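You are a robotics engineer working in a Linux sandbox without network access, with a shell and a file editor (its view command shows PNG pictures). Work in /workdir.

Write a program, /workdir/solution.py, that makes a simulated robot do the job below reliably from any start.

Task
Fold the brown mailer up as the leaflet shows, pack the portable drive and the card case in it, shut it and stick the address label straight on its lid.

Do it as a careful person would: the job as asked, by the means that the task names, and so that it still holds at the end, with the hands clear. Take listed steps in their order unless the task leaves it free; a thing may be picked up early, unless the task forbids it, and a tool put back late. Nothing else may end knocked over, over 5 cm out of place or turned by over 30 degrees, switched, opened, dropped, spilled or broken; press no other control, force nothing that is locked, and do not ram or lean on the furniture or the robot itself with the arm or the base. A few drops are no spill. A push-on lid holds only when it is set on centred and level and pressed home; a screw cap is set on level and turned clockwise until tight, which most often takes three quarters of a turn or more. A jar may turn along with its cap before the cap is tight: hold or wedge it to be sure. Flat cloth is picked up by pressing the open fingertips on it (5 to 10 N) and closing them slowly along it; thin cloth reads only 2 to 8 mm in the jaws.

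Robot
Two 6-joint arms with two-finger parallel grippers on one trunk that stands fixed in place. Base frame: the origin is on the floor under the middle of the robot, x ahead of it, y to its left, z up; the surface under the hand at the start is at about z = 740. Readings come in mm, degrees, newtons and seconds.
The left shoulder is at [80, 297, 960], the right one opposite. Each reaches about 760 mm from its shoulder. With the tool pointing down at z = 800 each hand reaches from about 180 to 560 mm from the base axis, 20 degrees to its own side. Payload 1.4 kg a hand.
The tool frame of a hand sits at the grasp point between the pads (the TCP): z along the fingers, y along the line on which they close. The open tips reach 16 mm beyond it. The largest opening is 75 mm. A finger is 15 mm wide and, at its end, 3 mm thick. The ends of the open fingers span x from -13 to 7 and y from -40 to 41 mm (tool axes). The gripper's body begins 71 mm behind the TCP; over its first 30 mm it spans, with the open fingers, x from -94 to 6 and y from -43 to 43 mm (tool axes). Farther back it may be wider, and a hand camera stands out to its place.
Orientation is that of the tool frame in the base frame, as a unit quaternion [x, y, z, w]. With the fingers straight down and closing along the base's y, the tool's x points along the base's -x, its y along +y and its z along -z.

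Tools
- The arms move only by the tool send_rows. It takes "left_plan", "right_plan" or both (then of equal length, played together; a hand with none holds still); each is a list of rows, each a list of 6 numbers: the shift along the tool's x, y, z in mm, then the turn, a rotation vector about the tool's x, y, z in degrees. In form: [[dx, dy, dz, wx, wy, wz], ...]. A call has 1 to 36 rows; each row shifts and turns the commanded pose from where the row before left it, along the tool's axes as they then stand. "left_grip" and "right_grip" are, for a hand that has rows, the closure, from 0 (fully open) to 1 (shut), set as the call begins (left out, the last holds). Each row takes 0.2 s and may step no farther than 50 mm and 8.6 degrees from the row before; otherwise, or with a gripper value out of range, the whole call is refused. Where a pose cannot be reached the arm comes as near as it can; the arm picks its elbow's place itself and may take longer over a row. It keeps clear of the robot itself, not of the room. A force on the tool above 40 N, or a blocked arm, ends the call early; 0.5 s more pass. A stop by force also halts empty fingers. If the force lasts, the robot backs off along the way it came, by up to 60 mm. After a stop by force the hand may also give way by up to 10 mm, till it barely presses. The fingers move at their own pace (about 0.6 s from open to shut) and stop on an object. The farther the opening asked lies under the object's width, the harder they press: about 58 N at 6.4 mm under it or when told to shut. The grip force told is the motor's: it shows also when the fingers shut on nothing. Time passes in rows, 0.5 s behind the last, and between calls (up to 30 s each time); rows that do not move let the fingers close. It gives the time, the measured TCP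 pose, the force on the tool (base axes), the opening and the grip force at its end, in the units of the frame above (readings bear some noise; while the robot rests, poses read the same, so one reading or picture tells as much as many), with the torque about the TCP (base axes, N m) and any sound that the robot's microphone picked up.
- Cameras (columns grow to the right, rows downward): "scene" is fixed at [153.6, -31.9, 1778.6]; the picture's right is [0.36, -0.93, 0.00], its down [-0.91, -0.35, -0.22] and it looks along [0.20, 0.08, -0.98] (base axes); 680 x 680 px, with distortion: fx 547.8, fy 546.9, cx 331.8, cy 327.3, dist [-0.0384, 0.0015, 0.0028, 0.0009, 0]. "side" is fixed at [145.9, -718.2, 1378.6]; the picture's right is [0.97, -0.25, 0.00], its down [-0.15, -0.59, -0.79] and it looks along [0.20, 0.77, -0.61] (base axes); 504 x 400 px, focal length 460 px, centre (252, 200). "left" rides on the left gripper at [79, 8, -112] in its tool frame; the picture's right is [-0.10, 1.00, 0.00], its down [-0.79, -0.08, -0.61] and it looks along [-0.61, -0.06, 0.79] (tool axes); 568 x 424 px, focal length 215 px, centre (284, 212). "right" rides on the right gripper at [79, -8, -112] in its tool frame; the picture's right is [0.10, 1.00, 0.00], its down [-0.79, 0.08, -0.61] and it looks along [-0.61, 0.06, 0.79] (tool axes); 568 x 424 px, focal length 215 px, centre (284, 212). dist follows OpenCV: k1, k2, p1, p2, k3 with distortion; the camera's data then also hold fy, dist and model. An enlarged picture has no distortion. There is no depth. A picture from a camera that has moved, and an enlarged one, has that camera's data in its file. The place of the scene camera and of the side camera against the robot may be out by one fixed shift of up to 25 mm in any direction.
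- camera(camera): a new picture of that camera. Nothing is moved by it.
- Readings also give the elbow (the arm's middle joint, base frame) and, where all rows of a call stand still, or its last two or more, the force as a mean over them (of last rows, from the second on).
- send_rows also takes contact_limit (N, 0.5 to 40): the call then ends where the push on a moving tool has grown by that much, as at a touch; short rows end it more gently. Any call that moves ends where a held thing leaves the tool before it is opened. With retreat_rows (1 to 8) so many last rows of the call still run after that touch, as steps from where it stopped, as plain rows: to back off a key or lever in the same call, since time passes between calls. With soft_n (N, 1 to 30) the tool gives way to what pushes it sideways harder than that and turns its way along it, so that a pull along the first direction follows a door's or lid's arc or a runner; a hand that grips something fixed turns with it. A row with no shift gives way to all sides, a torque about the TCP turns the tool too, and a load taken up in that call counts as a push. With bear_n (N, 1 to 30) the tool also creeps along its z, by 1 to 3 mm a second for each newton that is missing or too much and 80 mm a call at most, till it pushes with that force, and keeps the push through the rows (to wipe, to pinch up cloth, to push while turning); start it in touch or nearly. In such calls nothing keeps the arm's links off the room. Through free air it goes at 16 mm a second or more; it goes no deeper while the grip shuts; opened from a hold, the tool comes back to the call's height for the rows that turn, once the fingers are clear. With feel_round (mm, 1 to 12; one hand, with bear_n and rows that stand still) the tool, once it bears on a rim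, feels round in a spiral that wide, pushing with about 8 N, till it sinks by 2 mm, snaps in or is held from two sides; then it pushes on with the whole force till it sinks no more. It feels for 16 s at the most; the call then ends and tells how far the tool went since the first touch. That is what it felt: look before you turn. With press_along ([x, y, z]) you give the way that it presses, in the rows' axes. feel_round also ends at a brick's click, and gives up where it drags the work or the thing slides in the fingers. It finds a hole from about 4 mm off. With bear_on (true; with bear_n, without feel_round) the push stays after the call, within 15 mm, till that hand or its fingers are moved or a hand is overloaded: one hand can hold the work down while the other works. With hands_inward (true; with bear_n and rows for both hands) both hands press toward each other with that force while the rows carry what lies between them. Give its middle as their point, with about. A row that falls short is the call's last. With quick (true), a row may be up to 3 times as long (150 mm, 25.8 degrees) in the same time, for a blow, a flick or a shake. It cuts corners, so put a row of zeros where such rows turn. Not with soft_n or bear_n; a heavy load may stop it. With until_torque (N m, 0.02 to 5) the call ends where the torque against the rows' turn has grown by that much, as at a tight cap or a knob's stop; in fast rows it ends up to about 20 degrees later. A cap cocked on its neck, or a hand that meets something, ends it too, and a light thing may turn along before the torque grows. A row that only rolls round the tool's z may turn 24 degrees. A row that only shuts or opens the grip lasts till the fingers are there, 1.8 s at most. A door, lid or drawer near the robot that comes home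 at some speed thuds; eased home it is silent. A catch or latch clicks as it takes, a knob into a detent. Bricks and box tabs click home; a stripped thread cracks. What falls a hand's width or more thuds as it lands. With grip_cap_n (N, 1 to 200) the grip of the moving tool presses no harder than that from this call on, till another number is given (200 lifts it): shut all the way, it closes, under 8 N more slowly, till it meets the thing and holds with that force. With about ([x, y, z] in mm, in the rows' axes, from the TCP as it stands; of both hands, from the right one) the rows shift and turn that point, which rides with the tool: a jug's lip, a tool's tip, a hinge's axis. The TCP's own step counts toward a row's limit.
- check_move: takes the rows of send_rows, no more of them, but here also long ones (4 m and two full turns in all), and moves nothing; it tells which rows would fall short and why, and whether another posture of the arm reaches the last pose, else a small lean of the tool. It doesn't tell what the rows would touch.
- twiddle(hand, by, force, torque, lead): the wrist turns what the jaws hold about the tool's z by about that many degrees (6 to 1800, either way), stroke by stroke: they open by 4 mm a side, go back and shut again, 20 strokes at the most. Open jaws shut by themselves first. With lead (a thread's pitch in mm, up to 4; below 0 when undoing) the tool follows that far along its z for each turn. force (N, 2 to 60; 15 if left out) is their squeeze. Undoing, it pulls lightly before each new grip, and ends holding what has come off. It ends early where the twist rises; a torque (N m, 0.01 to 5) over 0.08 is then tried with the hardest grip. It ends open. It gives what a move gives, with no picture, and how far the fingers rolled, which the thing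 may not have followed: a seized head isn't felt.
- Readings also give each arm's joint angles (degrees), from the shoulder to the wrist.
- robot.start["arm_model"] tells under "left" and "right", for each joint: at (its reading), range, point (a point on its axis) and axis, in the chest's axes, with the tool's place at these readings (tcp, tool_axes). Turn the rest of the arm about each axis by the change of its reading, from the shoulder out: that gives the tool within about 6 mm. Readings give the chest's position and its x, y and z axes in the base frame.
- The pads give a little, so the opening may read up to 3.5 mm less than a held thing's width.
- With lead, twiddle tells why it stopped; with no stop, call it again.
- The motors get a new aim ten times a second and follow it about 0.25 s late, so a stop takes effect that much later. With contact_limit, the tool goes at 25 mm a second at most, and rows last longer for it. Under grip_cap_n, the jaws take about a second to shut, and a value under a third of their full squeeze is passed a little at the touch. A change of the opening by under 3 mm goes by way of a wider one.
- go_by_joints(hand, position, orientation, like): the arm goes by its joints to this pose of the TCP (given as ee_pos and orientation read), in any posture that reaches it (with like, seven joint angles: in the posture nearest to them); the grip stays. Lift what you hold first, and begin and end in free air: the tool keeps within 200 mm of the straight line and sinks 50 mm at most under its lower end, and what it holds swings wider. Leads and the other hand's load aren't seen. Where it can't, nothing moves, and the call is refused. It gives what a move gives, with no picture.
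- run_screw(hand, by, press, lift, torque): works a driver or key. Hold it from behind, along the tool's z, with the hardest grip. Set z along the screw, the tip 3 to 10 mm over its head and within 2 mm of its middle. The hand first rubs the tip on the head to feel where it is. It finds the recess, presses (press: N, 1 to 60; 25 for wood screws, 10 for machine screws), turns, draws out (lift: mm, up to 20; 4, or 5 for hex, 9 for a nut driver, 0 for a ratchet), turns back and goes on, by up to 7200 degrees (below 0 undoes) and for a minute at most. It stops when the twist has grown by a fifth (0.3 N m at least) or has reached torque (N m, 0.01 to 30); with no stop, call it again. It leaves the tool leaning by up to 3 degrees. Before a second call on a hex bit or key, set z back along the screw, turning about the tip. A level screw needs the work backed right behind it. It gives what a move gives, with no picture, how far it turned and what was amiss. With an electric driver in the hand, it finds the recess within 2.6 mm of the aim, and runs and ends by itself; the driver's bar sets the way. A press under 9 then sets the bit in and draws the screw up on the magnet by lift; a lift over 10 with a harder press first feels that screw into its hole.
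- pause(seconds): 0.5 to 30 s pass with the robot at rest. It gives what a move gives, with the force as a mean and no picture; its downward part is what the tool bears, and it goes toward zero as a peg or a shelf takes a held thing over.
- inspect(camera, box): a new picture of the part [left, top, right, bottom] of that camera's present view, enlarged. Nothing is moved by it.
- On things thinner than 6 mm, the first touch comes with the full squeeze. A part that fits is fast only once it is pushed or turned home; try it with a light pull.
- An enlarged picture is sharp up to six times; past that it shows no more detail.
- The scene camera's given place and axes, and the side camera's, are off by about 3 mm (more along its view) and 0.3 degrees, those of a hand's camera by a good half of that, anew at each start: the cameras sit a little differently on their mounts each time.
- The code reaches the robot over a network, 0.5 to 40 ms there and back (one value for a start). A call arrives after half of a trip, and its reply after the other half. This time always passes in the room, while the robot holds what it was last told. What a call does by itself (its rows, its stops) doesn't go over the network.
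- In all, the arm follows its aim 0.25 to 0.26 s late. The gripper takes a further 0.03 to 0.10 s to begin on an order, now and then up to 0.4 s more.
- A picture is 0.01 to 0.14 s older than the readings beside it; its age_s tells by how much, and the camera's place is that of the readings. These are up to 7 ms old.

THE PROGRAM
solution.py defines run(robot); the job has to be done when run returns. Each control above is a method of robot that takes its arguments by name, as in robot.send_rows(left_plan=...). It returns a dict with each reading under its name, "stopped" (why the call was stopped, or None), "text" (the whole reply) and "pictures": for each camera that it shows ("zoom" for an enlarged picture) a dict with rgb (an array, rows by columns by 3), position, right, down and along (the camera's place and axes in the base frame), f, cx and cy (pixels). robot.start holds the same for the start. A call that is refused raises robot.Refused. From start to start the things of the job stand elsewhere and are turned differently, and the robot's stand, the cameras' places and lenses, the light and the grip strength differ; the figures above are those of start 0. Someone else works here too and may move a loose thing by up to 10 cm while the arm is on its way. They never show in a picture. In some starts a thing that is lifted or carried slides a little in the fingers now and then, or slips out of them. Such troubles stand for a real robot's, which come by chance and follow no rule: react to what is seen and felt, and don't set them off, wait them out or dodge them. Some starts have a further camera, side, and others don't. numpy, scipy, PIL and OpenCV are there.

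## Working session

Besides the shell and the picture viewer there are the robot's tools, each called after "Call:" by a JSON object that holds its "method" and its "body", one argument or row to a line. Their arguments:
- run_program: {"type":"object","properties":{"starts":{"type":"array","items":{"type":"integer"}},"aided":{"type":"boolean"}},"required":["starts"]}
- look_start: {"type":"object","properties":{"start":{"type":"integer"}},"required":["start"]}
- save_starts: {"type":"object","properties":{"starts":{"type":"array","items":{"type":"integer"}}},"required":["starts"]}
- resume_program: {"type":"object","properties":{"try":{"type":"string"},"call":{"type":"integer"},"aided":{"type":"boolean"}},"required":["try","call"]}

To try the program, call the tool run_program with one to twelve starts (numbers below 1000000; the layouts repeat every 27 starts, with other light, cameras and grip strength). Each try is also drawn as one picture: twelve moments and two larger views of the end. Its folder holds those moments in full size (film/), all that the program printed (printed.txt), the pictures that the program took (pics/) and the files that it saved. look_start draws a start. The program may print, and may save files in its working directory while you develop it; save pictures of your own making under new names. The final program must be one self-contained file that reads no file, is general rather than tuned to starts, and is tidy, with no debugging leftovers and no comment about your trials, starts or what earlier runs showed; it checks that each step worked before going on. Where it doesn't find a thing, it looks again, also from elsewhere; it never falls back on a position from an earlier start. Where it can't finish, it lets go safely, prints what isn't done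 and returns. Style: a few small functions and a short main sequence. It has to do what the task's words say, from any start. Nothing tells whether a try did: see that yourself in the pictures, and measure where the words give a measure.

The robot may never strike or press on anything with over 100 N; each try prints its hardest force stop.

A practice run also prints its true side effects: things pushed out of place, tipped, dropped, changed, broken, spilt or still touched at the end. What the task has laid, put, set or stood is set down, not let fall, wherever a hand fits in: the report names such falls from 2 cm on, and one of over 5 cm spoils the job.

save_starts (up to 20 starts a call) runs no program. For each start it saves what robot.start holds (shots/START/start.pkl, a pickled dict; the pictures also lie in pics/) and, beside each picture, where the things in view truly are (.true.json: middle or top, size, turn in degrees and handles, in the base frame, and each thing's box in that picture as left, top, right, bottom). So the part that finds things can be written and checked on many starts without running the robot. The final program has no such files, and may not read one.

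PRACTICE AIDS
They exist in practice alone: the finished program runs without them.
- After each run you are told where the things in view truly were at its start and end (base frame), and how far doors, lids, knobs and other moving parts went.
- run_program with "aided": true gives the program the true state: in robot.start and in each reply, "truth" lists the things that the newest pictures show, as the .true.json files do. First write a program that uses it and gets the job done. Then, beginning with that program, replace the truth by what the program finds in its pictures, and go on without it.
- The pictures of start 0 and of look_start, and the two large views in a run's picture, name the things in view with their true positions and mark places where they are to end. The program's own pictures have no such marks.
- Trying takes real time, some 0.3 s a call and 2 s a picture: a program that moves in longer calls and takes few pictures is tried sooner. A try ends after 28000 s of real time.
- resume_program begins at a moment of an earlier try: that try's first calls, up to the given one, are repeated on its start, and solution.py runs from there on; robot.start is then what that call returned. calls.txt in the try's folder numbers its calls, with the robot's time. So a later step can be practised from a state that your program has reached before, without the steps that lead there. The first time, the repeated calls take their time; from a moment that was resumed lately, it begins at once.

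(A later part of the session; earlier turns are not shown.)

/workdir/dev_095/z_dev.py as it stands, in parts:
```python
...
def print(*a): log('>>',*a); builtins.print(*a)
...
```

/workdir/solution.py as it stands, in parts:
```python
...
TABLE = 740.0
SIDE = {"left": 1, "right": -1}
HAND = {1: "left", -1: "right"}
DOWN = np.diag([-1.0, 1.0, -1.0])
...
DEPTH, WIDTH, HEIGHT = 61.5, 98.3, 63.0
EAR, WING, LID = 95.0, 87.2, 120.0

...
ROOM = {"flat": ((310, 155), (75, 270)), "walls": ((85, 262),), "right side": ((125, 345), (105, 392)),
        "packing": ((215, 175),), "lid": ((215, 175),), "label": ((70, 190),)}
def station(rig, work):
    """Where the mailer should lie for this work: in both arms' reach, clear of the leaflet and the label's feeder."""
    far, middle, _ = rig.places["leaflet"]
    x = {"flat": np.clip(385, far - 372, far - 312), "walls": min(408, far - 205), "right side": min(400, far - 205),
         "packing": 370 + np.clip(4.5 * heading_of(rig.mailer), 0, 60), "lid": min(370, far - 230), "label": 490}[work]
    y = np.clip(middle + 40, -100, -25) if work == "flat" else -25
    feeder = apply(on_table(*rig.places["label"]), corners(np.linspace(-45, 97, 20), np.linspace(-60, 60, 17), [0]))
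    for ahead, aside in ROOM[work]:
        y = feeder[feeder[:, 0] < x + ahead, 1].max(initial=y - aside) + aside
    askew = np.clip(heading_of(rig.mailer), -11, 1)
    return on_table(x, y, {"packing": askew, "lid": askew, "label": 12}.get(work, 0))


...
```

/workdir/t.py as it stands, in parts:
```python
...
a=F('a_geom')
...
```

```bash
cd /workdir && sed -n 1201,1785p solution.py
```

```text
    poses = folded({"back": back, ("wing", 1): wing})
    return {name: about(vec(-DEPTH, 0, HALF), -Y * tipped) @ T for name, T in poses.items()}


def on_wing(rig, tipped, back, wing, swivel):
    """The pose that holds the left wing at these angles; the pads swivel on it, so that the arm can follow."""
    T = rig.mailer @ tipped_panels(tipped, back, wing)["wing", 1] @ beside_card(1, (197, 117, HALF), swivel)
    return rig.within_reach(1, T, T[:3, 1], 3)


def beside_card(s, point, swivel):
    """A tool pose in a flat panel's frame: the pads parallel to the card, the fingers coming in from side s."""
    return pose(point, turn(Z * swivel * s) @ turn(-X * 90 * s) @ DOWN)


def wing_stage(back, most=38):
    """How the wing is held while the back wall stands at this angle."""
    backs = (0, 15, 30, 45, 60, 75, 90, 105, 120, 135, 150, 160)
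    wing = np.interp(back, backs, (38, 34, 32, 28, 22, 12, 0, -10, -15, -22, -30, -30))
    return 0, back, min(wing, most), np.interp(back, backs, (22, 15, 8, -2, -15, -27, -37, -38, -38, -38, -40, -34))


def carry_wing(rig, stages):
    rig.move({1: [on_wing(rig, *stage) for stage in stages]}, step=20)


def swing_wing(rig, stages, forces):
    """Bends a wall's crease by the wing. The hand pushes harder where it lags, and gives way along the lid."""
    extra = out = 0.0
    for stage, force in zip(stages, forces):
        along, _, across = tipped_panels(*stage[:3])["lid"][:3, :3].T
        T = on_wing(rig, *stage)
        rig.move({1: [rig.pushing(1, pose(rig.mailer[:3, :3] @ along * out) @ T, (force + extra) * across)]}, step=14)
        extra = np.clip(extra + 0.12 * rig.short(1, T) @ rig.mailer[:3, :3] @ across, -force, 2.5)
        out += 0.3 * (rig.felt(1) @ along - 1.5)


def pinch_wing(rig):
    """Comes at the wing's edge with open jaws and shuts them. Returns the back wall's angle."""
    back, wing = rig.angles["back"] + rig.angles["lid"] / 2, rig.angles["wing", 1]
    if back < 20:
        T = raised(on_wing(rig, *wing_stage(0)) @ pose((0, -7, 0)), 3)
        slope = max(wing - 20, 0)
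        beside = pose(rig.mailer[:3, :3] @ vec(0, cosd(slope), sind(slope)) * 50) @ T
    else:
        along, T = (on_wing(rig, 0, back, angle, wing_stage(back)[3]) for angle in (wing, wing + 15))
        T = pose(along[:3, 3], T[:3, :3])
        beside = rig.within_reach(1, pose(-45 * along[:3, 2]) @ T, T[:3, 1], 3)
    rig.move({1: [raised(beside, 60 * (back < 20)), beside]}, grip=0.6 if back < 20 else 0.45)
    rig.move({1: [T]}, step=10)
    rig.grip(1, 1, force=15)
    return back


def leave_wing(rig):
    rig.move({1: [rig.aimed(1) @ pose((0, -7, 0))]}, step=2, grip=0.6)
    rig.move({1: [rig.aimed(1) @ pose((0, 0, -60))]}, step=20)


def tip_front(rig):
    """Starts the front wall's crease: the wall is pinned, and the rest of the blank is tipped up by the wing."""
    fold(rig, ("wing", 1), 14, lift_wing, {("wing", 1): 30}, {("wing", 1): 15})
    bring(rig, "flat")
    hold_down(rig, -1, -83, 20, -90, -8, 15)
    pinch_wing(rig)
    swing_wing(rig, ((10, 0, 36, 20), (22, 0, 34, 14), (35, 0, 32, 7), (48, 0, 31, -1), (60, 0, 30, -9)), [1] * 5)
    dwell(rig, 6)
    carry_wing(rig, ((45, 0, 32, 4), (28, 0, 35, 16)))
    let_up(rig, -1, 80)
    carry_wing(rig, ((14, 0, 36, 16), (0, 3, 38, 16)))
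    leave_wing(rig)


def lift_back(rig):
    """Starts the back wall's crease, with the floor pinned."""
    if rig.angles["back"] < 20:
        fold(rig, ("wing", 1), 14, lift_wing, {("wing", 1): 30}, {("wing", 1): 15})
    hold_down(rig, -1, -20, 45, -90, -16, 20)
    backs = np.linspace(pinch_wing(rig), 98, 7)[[1, 2, 3, 4, 5, 6, 6]]
    swing_wing(rig, [wing_stage(back) for back in backs], backs / 30)
    dwell(rig, 10)
    carry_wing(rig, [wing_stage(back, 14) for back in (85, 65, 54)])
    leave_wing(rig)
    let_up(rig, -1)


def set_back(rig):
    """Takes the back wall over as far as it goes and holds it there."""
    bring(rig, "walls")
    hold_down(rig, -1, 0, 208, -90, 0, 21, grip=0)
    backs = np.linspace(pinch_wing(rig), 148, 8)[[1, 2, 3, 4, 5, 6, 7, 7]]
    swing_wing(rig, [wing_stage(back, 18) for back in backs], (backs - rig.angles["back"]) / 22)
    dwell(rig, 30)
    carry_wing(rig, [wing_stage(back) for back in (135, 120, 105, 92)])
    leave_wing(rig)
    let_up(rig, -1)


def set_front(rig):
    """Pushes the front wall over as far as it goes and holds it there."""
    def finger(angle, force):
        lean = np.clip(angle - 100, -25, -12)
        face = max(lean + 98, angle)
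        outward = vec(-sind(angle), 0, -cosd(angle))
        tip = vec(-DEPTH - 62 * cosd(angle), y, 62 * sind(angle) + HALF) + 13 * vec(cosd(face), 0, -sind(face))
        return rig.pushing(1, rig.at(1, *(tip + 3.5 * outward), -90, lean, 33), -force * outward - 2 * Z * (force > 4))

    y, pin = (35, (28, 50, -110, 5, 33)) if rig.angles["back"] < 65 else (-20, (27, 86, -100, -12, 38))
    bring(rig, "walls")
    hold_down(rig, -1, *pin)
    go(rig, 1, (-110, 120, 130, -80, -15, 25), (-140, y, 90, -90, -20, 33), (-135, y, 13, -90, -25, 33), grip=1)
    way = ((25, 0), (45, 4), (60, 5), (75, 5), (90, 5), (110, 6), (130, 7), (148, 10))
    rig.move({1: [finger(*stage) for stage in way],
              -1: [rig.bearing(-1, PRESS, (-0.6 * force * sind(angle), 0)) for angle, force in way]}, step=8)
    dwell(rig, 30)
    rig.move({1: [finger(*stage) for stage in ((130, 4), (110, 2), (85, 0))], -1: [rig.bearing(-1, PRESS)]}, step=12)
    go(rig, 1, (-90, y, 55, -90, -20, 33), (-90, y + 60, 130, -90, -15, 25))
    let_up(rig, -1)


def raise_walls(rig):
    fold(rig, "front", 17, tip_front, {"front": 27, ("wing", 1): 35, "back": 0})
    fold(rig, "back", 38, lift_back, {"back": 50, "lid": 2, ("wing", 1): 15})
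    for least in (82, 78):
        fold(rig, "front", least, set_front, {"front": 86, ("front ear", 1): -5, ("front ear", -1): -5})
        fold(rig, "back", least - 2, set_back, {"back": 84, "lid": 2, ("wing", 1): 3})


def pin_floor(rig, s):
    hold_down(rig, s, -5, 48, 0, -30, 5)


def turn_ear(rig, s, name, most=135):
    """Pushes an ear in beyond square and holds it there. The fingertip keeps low, or the wall would lean in and dig the ear
    into the side flap; in the end it sinks, which keeps the wall up."""
    way = 1 if name == "back ear" else -1

    def finger(angle, height=13):
        T = folded({**rig.angles, (name, s): angle})[name, s]
        late = np.clip((angle - 90) / 45, 0, 1)
        lean = vec(48, -42, 33) + late * vec(7, -5, -11) if way > 0 else vec(-90, -12, 46) + late * vec(0, 6, 0)
        tip = apply(T, (way * (DEPTH + height), s * (EAR + 46), -3)) * (1, s, 1)
        return rig.pushing(s, rig.at(s, *tip, *lean), T[:3, 2] * (1, s, 1) * 1.5 * (angle > 10))

    bring(rig, "walls" if s > 0 else "right side")
    pin_floor(rig, -s)
    outward = pose(rig.mailer[:3, 1] * 45 * s)
    start = min(rig.angles[name, s] - 22, 50)
    T = finger(start, 15)
    rig.move({s: [raised(outward @ T, 105), raised(outward @ T, 25), T]}, grip=1)
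    stages = np.linspace(start, most, 8)[1:]
    rig.move({s: [finger(angle, np.interp(angle, (0, 55, 70, most), (15, 21, 21, 13))) for angle in stages]}, step=8)
    dwell(rig, 25)
    rig.move({s: [finger(110), finger(85), finger(60), raised(outward @ finger(60), 100)]}, step=15)
    let_up(rig, -s)


def turn_ears(rig, sides=(1, -1)):
    for s, wall in product(sides, ("back", "front")):
        ear = wall + " ear"
        fold(rig, (ear, s), 77, partial(turn_ear, name=ear), {(ear, s): 82, wall: rig.angles[wall]})


SWEEP = ((208, 22, -15, 50), (200, 45, -18, 50), (184, 72, -25, 45), (153, 98, -35, 38), (116, 111, -44, 30))
ROLL = ((88, 58, 28, 7), (90, 50, 20, 6), (92, 41, 10, 4), (95, 32, 0, 2))


def curl_side(rig, s):
    bring(rig, "walls" if s > 0 else "right side")
    pin_floor(rig, -s)
    scoop(rig, s, 0, 165, 228.3, 45, (13, 10))
    let_up(rig, -s)


def flatten_side(rig, s):
    """Takes some of the curl out of a side flap by holding it down."""
    bring(rig, "walls" if s > 0 else "right side")
    pin_floor(rig, -s)
    bends = np.linspace(rig.angles["inner", s] + 20, 10, 5)
    go(rig, s, (0, 180, 110, 0, -20, 5), grip=1)
    go(rig, s, *[(0, 168 + 48 * cosd(bend), 48 * sind(bend) + 3, 0, -20, 5) for bend in bends], step=10)
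    rig.rests[s] = rig.touch(s, rig.at(s, 0, 216, 3, 0, -20, 5)), TIP
    rig.move({s: [rig.bearing(s, 10)]}, step=12)
    dwell(rig, 25)
    let_up(rig, s)
    let_up(rig, -s)
    see(rig, {("inner", s): 17}, crease=("inner", s))


def sweep_side(rig, s):
    """The shut fingers slide under the curled end of a side flap and swing it upright."""
    go(rig, s, (10, 245, 70, 0, -15, 50), (10, 245, 25, 0, -15, 50), grip=1, grip_cap_n=200)
    level = apply(rig.touch(s, rig.at(s, 10, 245, 4, 0, -15, 50)), TIP)[2] - TABLE
    go(rig, s, (10, 245, level + 3, 0, -15, 50), (10, 213, level + 3, 0, -15, 50), step=8)
    for i, (y, z, back, out) in enumerate(SWEEP):
        go(rig, s, (10 + 5 * i, y, z, 0, back, out), step=12)


def roll_side(rig, s):
    """One finger rolls the flap over and down into the box while the other backs the outer wall.
    It presses near the creases, so that both of them bend. A flap that is half rolled is met lower down."""
    def jaws(y, z, lean, force):
        return rig.pushing(s, rig.at(s, 30, y, z, 0, -46, lean), -force * Z)

    if rig.angles["outer", s] + rig.angles["top", s] < 55:
        sweep_side(rig, s)
        way = ((104, 96, 30, 0), (84, 79, 30, 1))
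    else:
        rig.move({s: [jaws(215, 110, 45, 0), jaws(190, 68, 50, 0)]}, grip=1 - 54 / 75)
        way = ((130, 72, 45, 0), (102, 74, 35, 1))
    rig.move({s: [jaws(*stage) for stage in (*way, (87, 68, 30, 4))]}, step=7, grip=1 - 54 / 75)
    rig.grip(s, 1 - 28 / 75)
    let_up(rig, -s)
    go(rig, -s, READY)
    for stage in ROLL:
        rig.move({s: [jaws(*stage)]}, step=4)
        above = apply(rig.where(s), TIP)[2] - TABLE - stage[1]
        need(rig.load(s) < 20 and above < 17, "an inner wall jams on the ears")
        need(above > -12 or stage != ROLL[0], "a side flap has slipped off the finger")


def latch_side(rig, s):
    """The bar between the jaws presses the double wall down; the jaws, loose and gently shut by turns,
    guide its tabs into the floor."""
    clicks = rig.clicks
    rig.rests[s] = rig.at(s, 30, 95, 20, 0, -48, -3), BAR
    rig.grip(s, 1 - 13 / 75)
    for again in range(2 * TRIES):
        rig.move({s: [raised(rig.rests[s][0], 5)]}, step=4)
        if again:
            rig.grip(s, 1, force=7)
        for force in range(12, 45, 5):
            rig.move({s: [rig.bearing(s, force)]}, step=4)
            if rig.load(s) > 25 or rig.clicks > clicks:
                break
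        dwell(rig, 3)
        rig.grip(s, 1 - 13 / 75)
        dwell(rig, 6)
        if rig.clicks > clicks:
            break
    rig.move({s: [rig.bearing(s, 0)]}, step=10)
    rig.grip(s, 0.6)
    let_up(rig, s)
    need(rig.clicks > clicks, "an inner wall's tabs do not click home")


def close_side(rig, s):
    if rig.angles["outer", s] < 15:
        turn_ears(rig, [s])
        fold(rig, ("inner", s), 10, curl_side, {("inner", s): 15})
        for _ in range(2):
            if rig.angles["inner", s] > 20:
                flatten_side(rig, s)
    bring(rig, "walls" if s > 0 else "right side", slack=25)
    pin_floor(rig, -s)
    roll_side(rig, s)
    latch_side(rig, s)


def close_sides(rig):
    for s in (-1, 1):
        closed = {("outer", s): 90, ("top", s): 81, ("inner", s): 99, ("front ear", s): 90, ("back ear", s): 90}
        sprung = {("outer", s): 47, ("top", s): 32, ("inner", s): 34}
        fold(rig, ("outer", s), 82, close_side, closed, sprung)


# ---------------------------------------------------------------- packing

BESIDE_BOX = (-40, 230, 130, 0, -28, 0)
BY_BOX = (-50, 125, 130, -45, -22, 15)


def lug(rig, goal):
    """Takes the open box by its front wall and slides it along."""
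    lean = rig.angles["front"] - 90
    over, on_wall = [(height * sind(lean) - DEPTH, 22, height, -90, lean, 20) for height in (90, 42)]
    go(rig, 1, BY_BOX, over, grip=0.6)
    rig.reach(1, rig.at(1, *on_wall), step=10)
    rig.grip(1, 1, force=20)
    rig.reach(1, goal @ inv(rig.mailer) @ rig.where(1), step=6)
    rig.mean[FAULTS["mailer"]] = *goal[:2, 3], heading_of(goal)
    rig.grip(1, 0.6)
    go(rig, 1, over, BY_BOX, step=15)


def inside_box(rig, thing):
    """Looks into the box. Tells whether the thing lies there."""
    slot = rig.mailer @ pose((*SLOTS[thing], 0))
    if abs(apply(inv(rig.mailer) @ rig.where(1), TIP)[1]) > WIDTH:
        go(rig, 1, BESIDE_BOX)
    for lean in (-15, -28):
        go(rig, 1, (-25, SLOTS[thing][1], 105, 0, lean, 0), grip=0)
        view = rig.view(1)
        view.hide([apply(rig.mailer @ folded(rig.angles)["front"], PANELS["front"][3])], 2)
        share, place = find_block(view, thing, (*slot[:2, 3], heading_of(slot)), (30, 50, 24), 2.5)
        if share > FOUND:
            return True
    see(rig)
    locate_loose(rig, thing)
    return np.all(np.abs(apply(inv(rig.mailer), (*rig.places[thing][:2], 0))[:2]) < (DEPTH - 15, WIDTH - 20))


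def put_in(rig, thing):
    goal = rig.mailer @ pose((*SLOTS[thing], 0))

    def way_in(end):
        shifts = ((-44, 230 - SLOTS[thing][1], 35), (-35, 175 - SLOTS[thing][1], 85), (-15, 0, 85), (-8, 0, 55), (0, 0, 22))
        return [pose(rig.mailer[:3, :3] @ shift) @ end for shift in shifts]

    go(rig, 1, BESIDE_BOX)
    if way_for(rig, [rig.places[thing]], PACKING_LEANS)[1] < EASY:
        set_aside(rig, thing)
    carry(rig, thing, (*goal[:2, 3], heading_of(goal)), PACKING_LEANS, way_in)


def pack(rig):
    bring(rig, "packing", lug, 9)
    for thing, _ in product(SLOTS, range(TRIES + 2)):
        if thing not in rig.packed:
            attempt(rig, put_in, thing)
            if inside_box(rig, thing):
                rig.packed.add(thing)
    need(rig.packed == set(SLOTS), "not everything can be put in", Beaten)
    see(rig)


# ---------------------------------------------------------------- the lid

LID_END = 244.6
WING_LOOKOUT = (-20, 180, 200, 20, -15, 5)


def lid_slope(rig):
    return 180 - rig.angles["back"] - rig.angles["lid"]


def pin_load(rig, s):
    """Holds the box down by what is packed in it."""
    go(rig, s, BY_BOX)
    hold_down(rig, s, *PINS[s], height=20, force=16)


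def leave_load(rig, s):
    let_up(rig, s)
    go(rig, s, BY_BOX)


def bend_flap(rig):
    """Pinches the tuck flap by its corner and turns it over while the lid leans back."""
    def held(slope, flap, out=0.0):
        T = folded({**rig.angles, "lid": 180 - rig.angles["back"] - slope, "flap": flap})["flap"]
        return rig.mailer @ T @ beside_card(1, (LID_END + 38, 62, HALF), -48) @ pose((0, 0, -out))

    bring(rig, "lid", lug)
    pin_load(rig, -1)
    slope, flap = lid_slope(rig), rig.angles["flap"]
    rig.move({1: [rig.at(1, 40, 190, 235, -90, 0, 35), held(slope, flap, 50)]}, grip=0.5)
    rig.move({1: [held(slope, flap)]}, step=12)
    rig.grip(1, 1, force=45)
    rig.move({1: [held(*stage) for stage in ((102, max(25, flap)), (112, 55), (120, 85), (124, 116))]}, step=10)
    rig.move({1: [held(*stage) for stage in ((110, 85), (97, 64), (84, 56), (90, 56))]}, step=15)
    rig.grip(1, 0.6)
    rig.move({1: [held(90, 56, 70), rig.at(1, 20, 230, 230, -80, 0, 30)]}, step=20)
    go(rig, 1, READY)
    leave_load(rig, -1)


def squeeze_wing(rig, s, out):
    """One finger pushes a wing round its crease, with a wide swing since the lid gives way;
    then the jaws squeeze the fold till it has set beyond square."""
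    def jaws(ahead, beyond, opening=52.0, force=0.0):
        lid = rig.mailer @ folded({**rig.angles, "back": min(rig.angles["back"], 86)})["lid"]
        tip = vec(182, (WING + beyond + out) * s, HALF + ahead - opening / 2)
        push = force * unit(vec(0, -ahead * s, max(beyond, 0) + 1e-3))
        T = rig.within_reach(s, lid @ beside_card(s, tip, -28) @ pose(-TIP), Z, 12)
        return rig.pushing(s, T, (inv(rig.mailer) @ lid)[:3, :3] @ push * (1, s, 1))

    rig.move({s: [jaws(-18, 78), jaws(-20, 40)]}, grip=1 - 52 / 75, grip_cap_n=200)
    swing = ((22, 38, 1.5), (43, 30, 2.5), (48, 15, 3.5), (43, -4, 4))
    rig.move({s: [jaws(ahead, beyond, force=force) for ahead, beyond, force in swing]}, step=8)
    rig.move({s: [jaws(35, -17, 40, 4)]}, step=3, grip=1 - 40 / 75)
    for opening in (29, 18, 8):
        rig.move({s: [jaws(opening - 4, -24, opening)]}, step=3, grip=1 - opening / 75)
    dwell(rig, 20)
    rig.move({s: [jaws(35, -15, 42), jaws(35, 15, 42), jaws(35, 15, 42) @ pose((0, 0, -60))]}, step=8, grip=1 - 42 / 75)
    go(rig, s, READY)


def crimped(rig, s):
    return {("wing", s): 97, "lid": 0, "back": rig.angles["back"]}


def crimp_wing(rig, s):
    """Tries again nearer to the wing's edge where the lid was pushed along, else farther from it."""
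    bring(rig, "lid", lug)
    pin_load(rig, -s)
    out = 0.0
    for _ in range(TRIES):
        squeeze_wing(rig, s, out)
        go(rig, s, WING_LOOKOUT, grip=1)
        rig.look([s, "scene"], crimped(rig, s), {("wing", s): 10}, crease=("wing", s))
        go(rig, s, READY)
        if rig.angles["wing", s] > 60:
            break
        out += 4 if lid_slope(rig) < 91 else -4
    leave_load(rig, -s)


def fold_lid(rig):
    fold(rig, "flap", 48, bend_flap, {"flap": 57, "lid": 0, "back": rig.angles["back"]})
    for s in HAND:
        fold(rig, ("wing", s), 88, crimp_wing, crimped(rig, s))


def back_stop(rig, s):
    """Plants the fingertips on the table behind the box."""
    go(rig, s, (85, 160, 70, 0, 0, 35), (88, 28, 25, 0, 4, 39), (75, 28, 20, 0, 7, 39), grip=1, step=25)
    rig.rests[s] = rig.touch(s, rig.at(s, 73, 28, 3, 0, 7, 39)), TIP
    rig.move({s: [rig.bearing(s, 15)]}, step=12)
    confirm(rig, -s)


def on_lid(rig, slope, flap, below):
    """The left hand's aim at which one fingertip holds the tuck flap at this angle, so far below its crease,
    and the other one lies on the lid."""
    poses = folded({**rig.angles, "lid": 180 - rig.angles["back"] - slope, "flap": flap})
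    tilt = min(slope - np.degrees(np.arcsin((below * sind(flap) + HALF) / 46)), 10)
    tip = apply(poses["flap"], (LID_END + below, -22, 0)) + 4.5 * Z
    T = about(tip, Y * tilt) @ hand(tip[0] + 23, tip[1], tip[2], -90, 0, 38 + 0.25 * slope)
    spring = (flap - rig.angles["flap"]) / 6 * np.clip((below - 16) / 14, 0, 1)
    return rig.pushing(1, rig.mailer @ T, spring * poses["flap"][:3, 2] + 1.5 * poses["lid"][:3, 2])


def dab(rig, places, force):
    """Presses straight down on the shut lid with the left hand's fingertips, at one place after another.
    Returns how much too high the lid was met."""
    def finger(x, y):
        return rig.at(1, x, y, HEIGHT + 3, 0, -20, 28)

    rig.move({1: [raised(finger(*places[0]), 60), raised(finger(*places[0]), 25)]}, grip=1, grip_cap_n=200)
    level = (rig.touch(1, finger(*places[0]), start=15) - finger(*places[0]))[2, 3]
    for i, place in enumerate(places):
        T = raised(finger(*place), level)
        way = [raised(rig.rests[1][0], 7), raised(T, 7)] if i else []
        rig.rests[1] = T, TIP
        rig.move({1: way + [rig.bearing(1, force)]}, step=6, wait=2)
    return level


def tuck_lid(rig):
    """Brings the lid down while a fingertip curls its flap in behind the front wall."""
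    bring(rig, "lid", lug)
    back_stop(rig, -1)
    rest = rig.angles["flap"]
    T = on_lid(rig, lid_slope(rig), rest, 30)
    go(rig, 1, (30, 200, 225, -90, 0, 50), grip=1 - 46 / 75)
    rig.move({1: [raised(T, 25), T]}, step=15)
    way = ((75, rest + 4, 30), (58, rest + 8, 30), (47, rest + 13, 30), (41, 88, 30), (36, 104, 30), (29, 106, 30),
           (22, 106, 30), (14, 100, 28), (8, 88, 16), (3, 86, 6), (-3, 86, -4))
    for stage in (stage for stage in way if stage[0] < lid_slope(rig)):
        rig.move({1: [on_lid(rig, *stage)]}, step=6)
        need(rig.load(1) < 20 or stage[0] < 5, "the lid jams on the box")
    dwell(rig, 20)
    rig.move({1: [raised(rig.aimed(1), 60)]}, step=5)
    go(rig, 1, READY)
    let_up(rig, -1, 20)
    go(rig, -1, (88, 28, 25, 0, 4, 39), (85, 160, 70, 0, 0, 35))


def shut(rig):
    closed = {"lid": 88, "back": 90, "flap": 90, ("wing", 1): 92, ("wing", -1): 92}
    fold(rig, "lid", 78, tuck_lid, closed, {"lid": 45, "back": 88, "flap": 60})
    gap = dab(rig, [(-40, 0)], 9)
    dwell(rig, 10)
    let_up(rig, 1, 60)
    see(rig, closed)
    need(gap < 3 and lid_slope(rig) < 6, "the lid does not stay down")


# ---------------------------------------------------------------- the label

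LABEL_SPOT = pose((-1.5, -20, HEIGHT + 3.5))
PEEL = ((-10, 6), (-25, 30), (-35, 75))


def push(rig, goal):
    """Pushes the shut box along by its front wall."""
    go(rig, 1, (-90, 0, 110, 0, -12, 0), (-88, 0, 46, 0, -22, 0), grip=0)
    rig.move({1: [rig.at(1, -74, 0, 46, 0, -24, 0), goal @ hand(-70, 0, 46, 0, -30, 0)]}, step=8)
    rig.move({1: [goal @ hand(-95, 0, 48, 0, -30, 0), goal @ hand(-90, 0, 120, 0, -15, 0)]}, step=15)
    rig.mean[FAULTS["mailer"]] = *goal[:2, 3], heading_of(goal)


def on_label(L, way, ahead=0.0, up=0.0):
    """The right hand, nearly level, on the near edge of a label that lies at L; or so far from there."""
    pitch, swivel = way
    return L @ pose((ahead - 29, 0, up), turn(Y * pitch) @ turn(Z * swivel) @ np.stack([Y, Z, X], 1)) @ pose(-TIP)


def label_pose(rig):
    return raised(on_table(*rig.places["label"]), THINGS["label"][0][3])


def label_shows(rig, place, spans, lift=0.0, cameras=(-1, "scene")):
    """The best sighting of the label near a place, and how clear it is."""
    return max((find_block(rig.view(camera, vec(*place[:2], TABLE + 70), 150), "label", place, spans, lift)
                for camera in cameras), key=first)


def label_way(rig):
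    """A way to hold the label that the arm can keep from the feeder to the lid."""
    steps = [(label_pose(rig), step) for step in ((-40, 3), (0, 0), *PEEL)]
    steps += [(rig.mailer @ LABEL_SPOT, step) for step in ((14, 55), (1, 5), (-46, 25))]
    return roomiest([(pitch, swivel) for pitch in (28, 35, 42) for swivel in (20, 10, 0, 30, -10, -20)],
                    lambda way: rig.room(-1, [on_label(L, way, *step) for L, step in steps]))[0]


def take_label(rig, way):
    """Pinches the edge that stands out from the feeder and peels the label off."""
    rig.move({-1: [rig.within_reach(-1, unstretched(-1, label_pose(rig) @ hand(-70, 0, 80, 0, -15, 0)))]}, grip=0)
    share, place = label_shows(rig, rig.places["label"], (110, 110, 24), cameras=[-1])
    need(share > FOUND, "the label is not where it was seen")
    rig.places["label"] = place
    L = label_pose(rig)
    rig.move({-1: [on_label(L, way, -40, 60)]}, grip=0.6)
    rig.reach(-1, on_label(L, way, -40, 3))
    rig.reach(-1, on_label(L, way), step=8)
    rig.grip(-1, 1, force=20)
    rig.move({-1: [on_label(L, way, *step) for step in PEEL]}, step=5)
    share, _ = label_shows(rig, place, (0, 0, 0), cameras=[-1])
    need(share < 0.7, "the label has stayed on its feeder")


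def lay_label(rig, way):
    """Lets the label's far edge down on the lid and rolls the rest after it. The other hand pins it
    while the jaws slide off."""
    L = rig.mailer @ LABEL_SPOT
    rig.move({-1: [on_label(L, way, 0, 100)]}, step=20, carrying=True)
    rig.reach(-1, on_label(L, way, 14, 55), step=20, carrying=True)
    offset = rig.aimed(-1) @ inv(on_label(L, way, 14, 55))
    rig.move({-1: [offset @ on_label(L, way, *step) for step in ((13, 42), (9, 32), (5, 21), (2, 11), (1, 5))]}, step=4)
    dab(rig, [(25, -20)], 9)
    rig.move({-1: [offset @ on_label(L, way, 3, 7)]}, step=4, grip=1 - 6 / 75, wait=3)
    rig.move({-1: [offset @ on_label(L, way, *step) for step in ((-7, 8), (-16, 9), (-26, 11), (-46, 25))]}, step=3)
    rig.move({-1: [on_label(L, way, -50, 70), aside(rig, -1)]})
    let_up(rig, 1, 20)


def stick_label(rig):
    bring(rig, "label", push, 25)
    for tries_left in range(TRIES, -1, -1):
        way = label_way(rig)
        if attempt(rig, take_label, way):
            break
        need(tries_left, "the label cannot be taken from its feeder", Beaten)
        locate_loose(rig, "label")
    attempt(rig, lay_label, way)


def press_label(rig):
    dab(rig, [(x, -20) for x in (28, 39, 17, 6, -6, -17, -28, -39)], 9)
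    let_up(rig, 1, 60)
    see(rig)
    spot = rig.mailer @ LABEL_SPOT
    share, place = label_shows(rig, (*spot[:2, 3], heading_of(spot)), (30, 30, 24), -9)
    need(share > FOUND and abs(place[2] - heading_of(spot)) < 8, "the label does not lie straight on the lid", Beaten)


# ---------------------------------------------------------------- the job

JOB = (("finding the things", survey), ("making room", clear_bench), ("raising the front and back walls", raise_walls),
       ("turning the ears in", turn_ears), ("closing the side walls", close_sides), ("packing", pack),
       ("folding the lid's flap and wings", fold_lid), ("shutting the lid", shut),
       ("laying the label on the lid", stick_label), ("pressing the label on", press_label))


def run(robot):
    rig = Rig(robot)
    for i, (_, step) in enumerate(JOB):
        try:
            need(any(attempt(rig, step) for _ in range(TRIES)), "a step gets stuck again and again", Beaten)
        except Beaten as reason:
            withdraw(rig)
            print(f"Stopped, as {reason}. Not done:", ", ".join(what for what, _ in JOB[i:]))
            return
```

```bash
cd /workdir && python3 - <<'E'
s=open('final_095.py').read()
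def rep(a,b):
    global s
    assert s.count(a)==1,a
    s=s.replace(a,b)
rep('SIDE = {"left": 1, "right": -1}\n','')
rep('EAR, WING, LID = 95.0, 87.2, 120.0','EAR, WING = 95.0, 87.2')
rep('''    for ahead, aside in ROOM[work]:
        y = feeder[feeder[:, 0] < x + ahead, 1].max(initial=y - aside) + aside''','''    for ahead, right in ROOM[work]:
        y = feeder[feeder[:, 0] < x + ahead, 1].max(initial=y - right) + right''')
open('solution.py','w').write(s)
open('final_096.py','w').write(s)
import ast,collections
t=ast.parse(s)
loads={n.id for n in ast.walk(t) if isinstance(n,ast.Name) and isinstance(n.ctx,ast.Load)}|{n.attr for n in ast.walk(t) if isinstance(n,ast.Attribute) and isinstance(n.ctx,ast.Load)}
defs={n.name for n in ast.walk(t) if isinstance(n,(ast.FunctionDef,ast.ClassDef))}|{n.id for n in ast.walk(t) if isinstance(n,ast.Name) and isinstance(n.ctx,ast.Store)}|{a.asname or a.name for n in ast.walk(t) if isinstance(n,(ast.Import,ast.ImportFrom)) for a in n.names}
print('never read:',sorted(defs-loads))
import builtins
args={a.arg for n in ast.walk(t) if isinstance(n,ast.arguments) for a in n.args+n.kwonlyargs+[x for x in (n.vararg,n.kwarg) if x]}|{n.name for n in ast.walk(t) if isinstance(n,ast.ExceptHandler)}
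print('undefined:',sorted({n.id for n in ast.walk(t) if isinstance(n,ast.Name)}-defs-args-set(dir(builtins))))
E
diff final_095.py solution.py; python3 -c "import solution; print('imports')"
```

```text
never read: ['_', '__init__', 'run']
undefined: []
16d15
< SIDE = {"left": 1, "right": -1}
94c93
< EAR, WING, LID = 95.0, 87.2, 120.0
---
> EAR, WING = 95.0, 87.2
922,923c921,922
<     for ahead, aside in ROOM[work]:
<         y = feeder[feeder[:, 0] < x + ahead, 1].max(initial=y - aside) + aside
---
>     for ahead, right in ROOM[work]:
>         y = feeder[feeder[:, 0] < x + ahead, 1].max(initial=y - right) + right
imports
```

Call:
{"method": "run_program", "body": {
  "starts": [283,286,292,296,294,277,276,293,271,274,287,290]
}}

```text
start 283: the program ran to its end; ended at 1508 s after 995 calls; force stops 0; side effects: none; picture: runs/096_start283/film.png
truly, at the start (base frame, mm): brown mailer middle [353.0, -158.0, 741.0], turned -96.0 degrees; portable drive middle [575.0, 100.0, 749.0], turned -40.0 degrees; brown mailer inside top [357.0, -158.0, 743.0], turned -96.0 degrees; card case middle [331.0, 190.0, 748.0], turned 18.0 degrees; address label middle [415.0, -452.0, 815.0], turned -112.0 degrees; brown mailer right outer wall middle [339.0, -287.0, 741.0], turned to 0.0 degrees (shut 90.0, open 0.0); brown mailer right wall top middle [335.0, -322.0, 741.0], turned to 0.0 degrees (shut 90.0, open 0.0); brown mailer right front ear middle [248.0, -269.0, 741.0], turned to -0.0 degrees (shut 90.0, open 0.0); brown mailer right inner wall middle [331.0, -356.0, 741.0], turned to 0.0 degrees (shut 90.0, open 0.0); brown mailer left front ear middle [276.0, -26.0, 741.0], turned to -0.0 degrees (shut 90.0, open 0.0); brown mailer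 left inner wall middle [376.0, 40.0, 741.0], turned to 0.0 degrees (shut 90.0, open 0.0); brown mailer left wall top middle [372.0, 6.0, 741.0], turned to 0.0 degrees (shut 90.0, open 0.0); brown mailer right back ear middle [431.0, -290.0, 741.0], turned to 0.0 degrees (shut 90.0, open 0.0); brown mailer left outer wall middle [368.0, -29.0, 741.0], turned to 0.0 degrees (shut 90.0, open 0.0); brown mailer front wall middle [261.0, -147.0, 741.0], turned to 0.0 degrees (shut 90.0, open 0.0); brown mailer back wall middle [446.0, -168.0, 741.0], turned to -0.0 degrees (shut 90.0, open 0.0)
truly, at the end (base frame, mm): brown mailer middle [496.0, -26.0, 741.0], turned -78.0 degrees; portable drive middle [506.0, -52.0, 752.0], turned 13.0 degrees; brown mailer inside top [500.0, -25.0, 743.0], turned -78.0 degrees; card case middle [493.0, 7.0, 751.0], turned 11.0 degrees; address label middle [499.0, -47.0, 804.0], turned -79.0 degrees; brown mailer right wall top middle [515.0, -119.0, 805.0], turned to 78.5 degrees (shut 90.0, open 0.0); brown mailer left wall top middle [476.0, 67.0, 805.0], turned to 82.0 degrees (shut 90.0, open 0.0); brown mailer right front ear middle [479.0, -127.0, 774.0], turned to 89.5 degrees (shut 90.0, open 0.0); brown mailer right outer wall middle [516.0, -122.0, 773.0], turned to 89.7 degrees (shut 90.0, open 0.0); brown mailer left outer wall middle [476.0, 71.0, 773.0], turned to 89.6 degrees (shut 90.0, open 0.0); brown mailer right inner wall middle [515.0, -115.0, 775.0], turned to 100.7 degrees (shut 90.0, open 0.0); brown mailer left back ear middle [509.0, 74.0, 771.0], turned to 89.6 degrees (shut 90.0, open 0.0); brown mailer left inner wall middle [477.0, 64.0, 774.0], turned to 97.3 degrees (shut 90.0, open 0.0); brown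 mailer right lid wing middle [513.0, -106.0, 779.0], turned to 101.3 degrees (shut 90.0, open 0.0); brown mailer left lid wing middle [479.0, 55.0, 779.0], turned to 102.0 degrees (shut 90.0, open 0.0); brown mailer left front ear middle [440.0, 60.0, 774.0], turned to 89.5 degrees (shut 90.0, open 0.0)
truly, parts that move: brown mailer right outer wall turns from 90 (shut) to 0 (open) degrees: 0 at the start, -3.7 to 91.1 on the way, 89.7 at the end; brown mailer right wall top turns from 90 (shut) to 0 (open) degrees: 0 at the start, -0.3 to 81.1 on the way, 78.5 at the end; brown mailer right front ear turns from 90 (shut) to 0 (open) degrees: -0 at the start, -18.6 to 137.1 on the way, 89.5 at the end; brown mailer right inner wall turns from 90 (shut) to 0 (open) degrees: 0 at the start, 0 to 124.6 on the way, 100.7 at the end; brown mailer left front ear turns from 90 (shut) to 0 (open) degrees: -0 at the start, -18.6 to 138.4 on the way, 89.5 at the end; brown mailer left inner wall turns from 90 (shut) to 0 (open) degrees: 0 at the start, -0.1 to 135.2 on the way, 97.3 at the end; brown mailer left wall top turns from 90 (shut) to 0 (open) degrees: 0 at the start, -5 to 83.9 on the way, 82 at the end; brown mailer right back ear turns from 90 (shut) to 0 (open) degrees: 0 at the start, -15 to 133.8 on the way, 89.6 at the end

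start 286: the program ran to its end; ended at 1659 s after 1113 calls; force stops 0; side effects: none; picture: runs/096_start286/film.png
truly, at the start (base frame, mm): brown mailer middle [317.0, 56.0, 741.0], turned -92.0 degrees; portable drive middle [606.0, 262.0, 749.0], turned -62.0 degrees; brown mailer inside top [321.0, 56.0, 743.0], turned -92.0 degrees; card case middle [496.0, 349.0, 748.0], turned -157.0 degrees; address label middle [505.0, -278.0, 815.0], turned -106.0 degrees; brown mailer right front ear middle [222.0, -64.0, 741.0], turned to -0.0 degrees (shut 90.0, open 0.0); brown mailer right outer wall middle [314.0, -74.0, 741.0], turned to 0.0 degrees (shut 90.0, open 0.0); brown mailer right wall top middle [313.0, -109.0, 741.0], turned to 0.0 degrees (shut 90.0, open 0.0); brown mailer front wall middle [224.0, 59.0, 741.0], turned to 0.0 degrees (shut 90.0, open 0.0); brown mailer right inner wall middle [312.0, -143.0, 741.0], turned to 0.0 degrees (shut 90.0, open 0.0); brown mailer right back ear middle [405.0, -69.0, 741.0], turned to 0.0 degrees (shut 90.0, open 0.0); brown mailer back wall middle [410.0, 54.0, 741.0], turned to -0.0 degrees (shut 90.0, open 0.0); brown mailer left front ear middle [229.0, 181.0, 741.0], turned to -0.0 degrees (shut 90.0, open 0.0); brown mailer left outer wall middle [321.0, 186.0, 741.0], turned to 0.0 degrees (shut 90.0, open 0.0); brown mailer right lid wing middle [499.0, -59.0, 741.0], turned to 0.0 degrees (shut 90.0, open 0.0); brown mailer lid middle [501.0, 51.0, 741.0], turned to -0.0 degrees (shut 90.0, open 0.0)
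truly, at the end (base frame, mm): brown mailer middle [494.0, -18.0, 741.0], turned -79.0 degrees; portable drive middle [507.0, -38.0, 752.0], turned 12.0 degrees; brown mailer inside top [497.0, -17.0, 743.0], turned -79.0 degrees; card case middle [494.0, 18.0, 751.0], turned -169.0 degrees; address label middle [497.0, -38.0, 804.0], turned -80.0 degrees; label feeder middle [542.0, -289.0, 777.0], turned -106.0 degrees; brown mailer left wall top middle [475.0, 76.0, 805.0], turned to 80.7 degrees (shut 90.0, open 0.0); brown mailer right wall top middle [512.0, -111.0, 805.0], turned to 83.9 degrees (shut 90.0, open 0.0); brown mailer right front ear middle [475.0, -118.0, 774.0], turned to 89.5 degrees (shut 90.0, open 0.0); brown mailer left outer wall middle [475.0, 79.0, 773.0], turned to 89.6 degrees (shut 90.0, open 0.0); brown mailer right outer wall middle [513.0, -114.0, 773.0], turned to 89.6 degrees (shut 90.0, open 0.0); brown mailer left back ear middle [508.0, 82.0, 771.0], turned to 89.6 degrees (shut 90.0, open 0.0); brown mailer left inner wall middle [476.0, 72.0, 775.0], turned to 98.5 degrees (shut 90.0, open 0.0); brown mailer right inner wall middle [511.0, -107.0, 774.0], turned to 95.4 degrees (shut 90.0, open 0.0); brown mailer left lid wing middle [478.0, 64.0, 779.0], turned to 100.5 degrees (shut 90.0, open 0.0); brown mailer right lid wing middle [510.0, -98.0, 779.0], turned to 101.0 degrees (shut 90.0, open 0.0)
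truly, parts that move: brown mailer right front ear turns from 90 (shut) to 0 (open) degrees: -0 at the start, -18.4 to 137.6 on the way, 89.5 at the end; brown mailer right outer wall turns from 90 (shut) to 0 (open) degrees: 0 at the start, -2.2 to 91.7 on the way, 89.6 at the end; brown mailer right wall top turns from 90 (shut) to 0 (open) degrees: 0 at the start, -0.9 to 85.9 on the way, 83.9 at the end; brown mailer front wall turns from 90 (shut) to 0 (open) degrees: 0 at the start, 0 to 142.9 on the way, 84.3 at the end; brown mailer right inner wall turns from 90 (shut) to 0 (open) degrees: 0 at the start, 0 to 121.6 on the way, 95.4 at the end; brown mailer right back ear turns from 90 (shut) to 0 (open) degrees: 0 at the start, -12.7 to 136.1 on the way, 89.6 at the end; brown mailer back wall turns from 90 (shut) to 0 (open) degrees: -0 at the start, -0.1 to 99.9 on the way, 91.2 at the end; brown mailer left front ear turns from 90 (shut) to 0 (open) degrees: -0 at the start, -18.4 to 137 on the way, 89.5 at the end

start 292: the program ran to its end; ended at 1494 s after 952 calls; force stops 0; side effects: none; picture: runs/096_start292/film.png
truly, at the start (base frame, mm): brown mailer middle [321.0, -113.0, 741.0], turned -64.0 degrees; portable drive middle [279.0, 159.0, 749.0], turned 173.0 degrees; brown mailer inside top [325.0, -111.0, 743.0], turned -64.0 degrees; card case middle [492.0, 266.0, 748.0], turned 137.0 degrees; address label middle [415.0, -512.0, 815.0], turned -77.0 degrees; brown mailer left wall top middle [249.0, 36.0, 741.0], turned to 0.0 degrees (shut 90.0, open 0.0); brown mailer left inner wall middle [235.0, 67.0, 741.0], turned to 0.0 degrees (shut 90.0, open 0.0); brown mailer left outer wall middle [265.0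, 4.0, 741.0], turned to 0.0 degrees (shut 90.0, open 0.0); brown mailer left back ear middle [350.0, 37.0, 741.0], turned to 0.0 degrees (shut 90.0, open 0.0); brown mailer left front ear middle [185.0, -42.0, 741.0], turned to -0.0 degrees (shut 90.0, open 0.0); brown mailer right front ear middle [292.0, -263.0, 741.0], turned to -0.0 degrees (shut 90.0, open 0.0); brown mailer left lid wing middle [440.0, 67.0, 741.0], turned to 0.0 degrees (shut 90.0, open 0.0); brown mailer right outer wall middle [378.0, -230.0, 741.0], turned to 0.0 degrees (shut 90.0, open 0.0); brown mailer right wall top middle [393.0, -261.0, 741.0], turned to 0.0 degrees (shut 90.0, open 0.0); brown mailer back wall middle [405.0, -72.0, 741.0], turned to -0.0 degrees (shut 90.0, open 0.0); brown mailer right inner wall middle [408.0, -292.0, 741.0], turned to 0.0 degrees (shut 90.0, open 0.0)
truly, at the end (base frame, mm): brown mailer middle [494.0, -31.0, 741.0], turned -79.0 degrees; portable drive middle [505.0, -53.0, 752.0], turned -169.0 degrees; brown mailer inside top [498.0, -31.0, 743.0], turned -79.0 degrees; address label middle [500.0, -52.0, 805.0], turned -79.0 degrees; brown mailer right wall top middle [512.0, -125.0, 805.0], turned to 86.1 degrees (shut 90.0, open 0.0); brown mailer right front ear middle [476.0, -132.0, 774.0], turned to 89.5 degrees (shut 90.0, open 0.0); brown mailer left wall top middle [476.0, 62.0, 805.0], turned to 88.0 degrees (shut 90.0, open 0.0); brown mailer right outer wall middle [513.0, -128.0, 773.0], turned to 89.6 degrees (shut 90.0, open 0.0); brown mailer right inner wall middle [511.0, -121.0, 774.0], turned to 93.2 degrees (shut 90.0, open 0.0); brown mailer left outer wall middle [476.0, 65.0, 773.0], turned to 89.6 degrees (shut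 90.0, open 0.0); brown mailer right lid wing middle [510.0, -112.0, 779.0], turned to 101.9 degrees (shut 90.0, open 0.0); brown mailer left back ear middle [509.0, 68.0, 771.0], turned to 89.6 degrees (shut 90.0, open 0.0); brown mailer left inner wall middle [477.0, 58.0, 774.0], turned to 91.3 degrees (shut 90.0, open 0.0); brown mailer left lid wing middle [479.0, 50.0, 779.0], turned to 100.7 degrees (shut 90.0, open 0.0); brown mailer left front ear middle [440.0, 55.0, 774.0], turned to 89.5 degrees (shut 90.0, open 0.0); brown mailer right back ear middle [545.0, -119.0, 771.0], turned to 89.6 degrees (shut 90.0, open 0.0)
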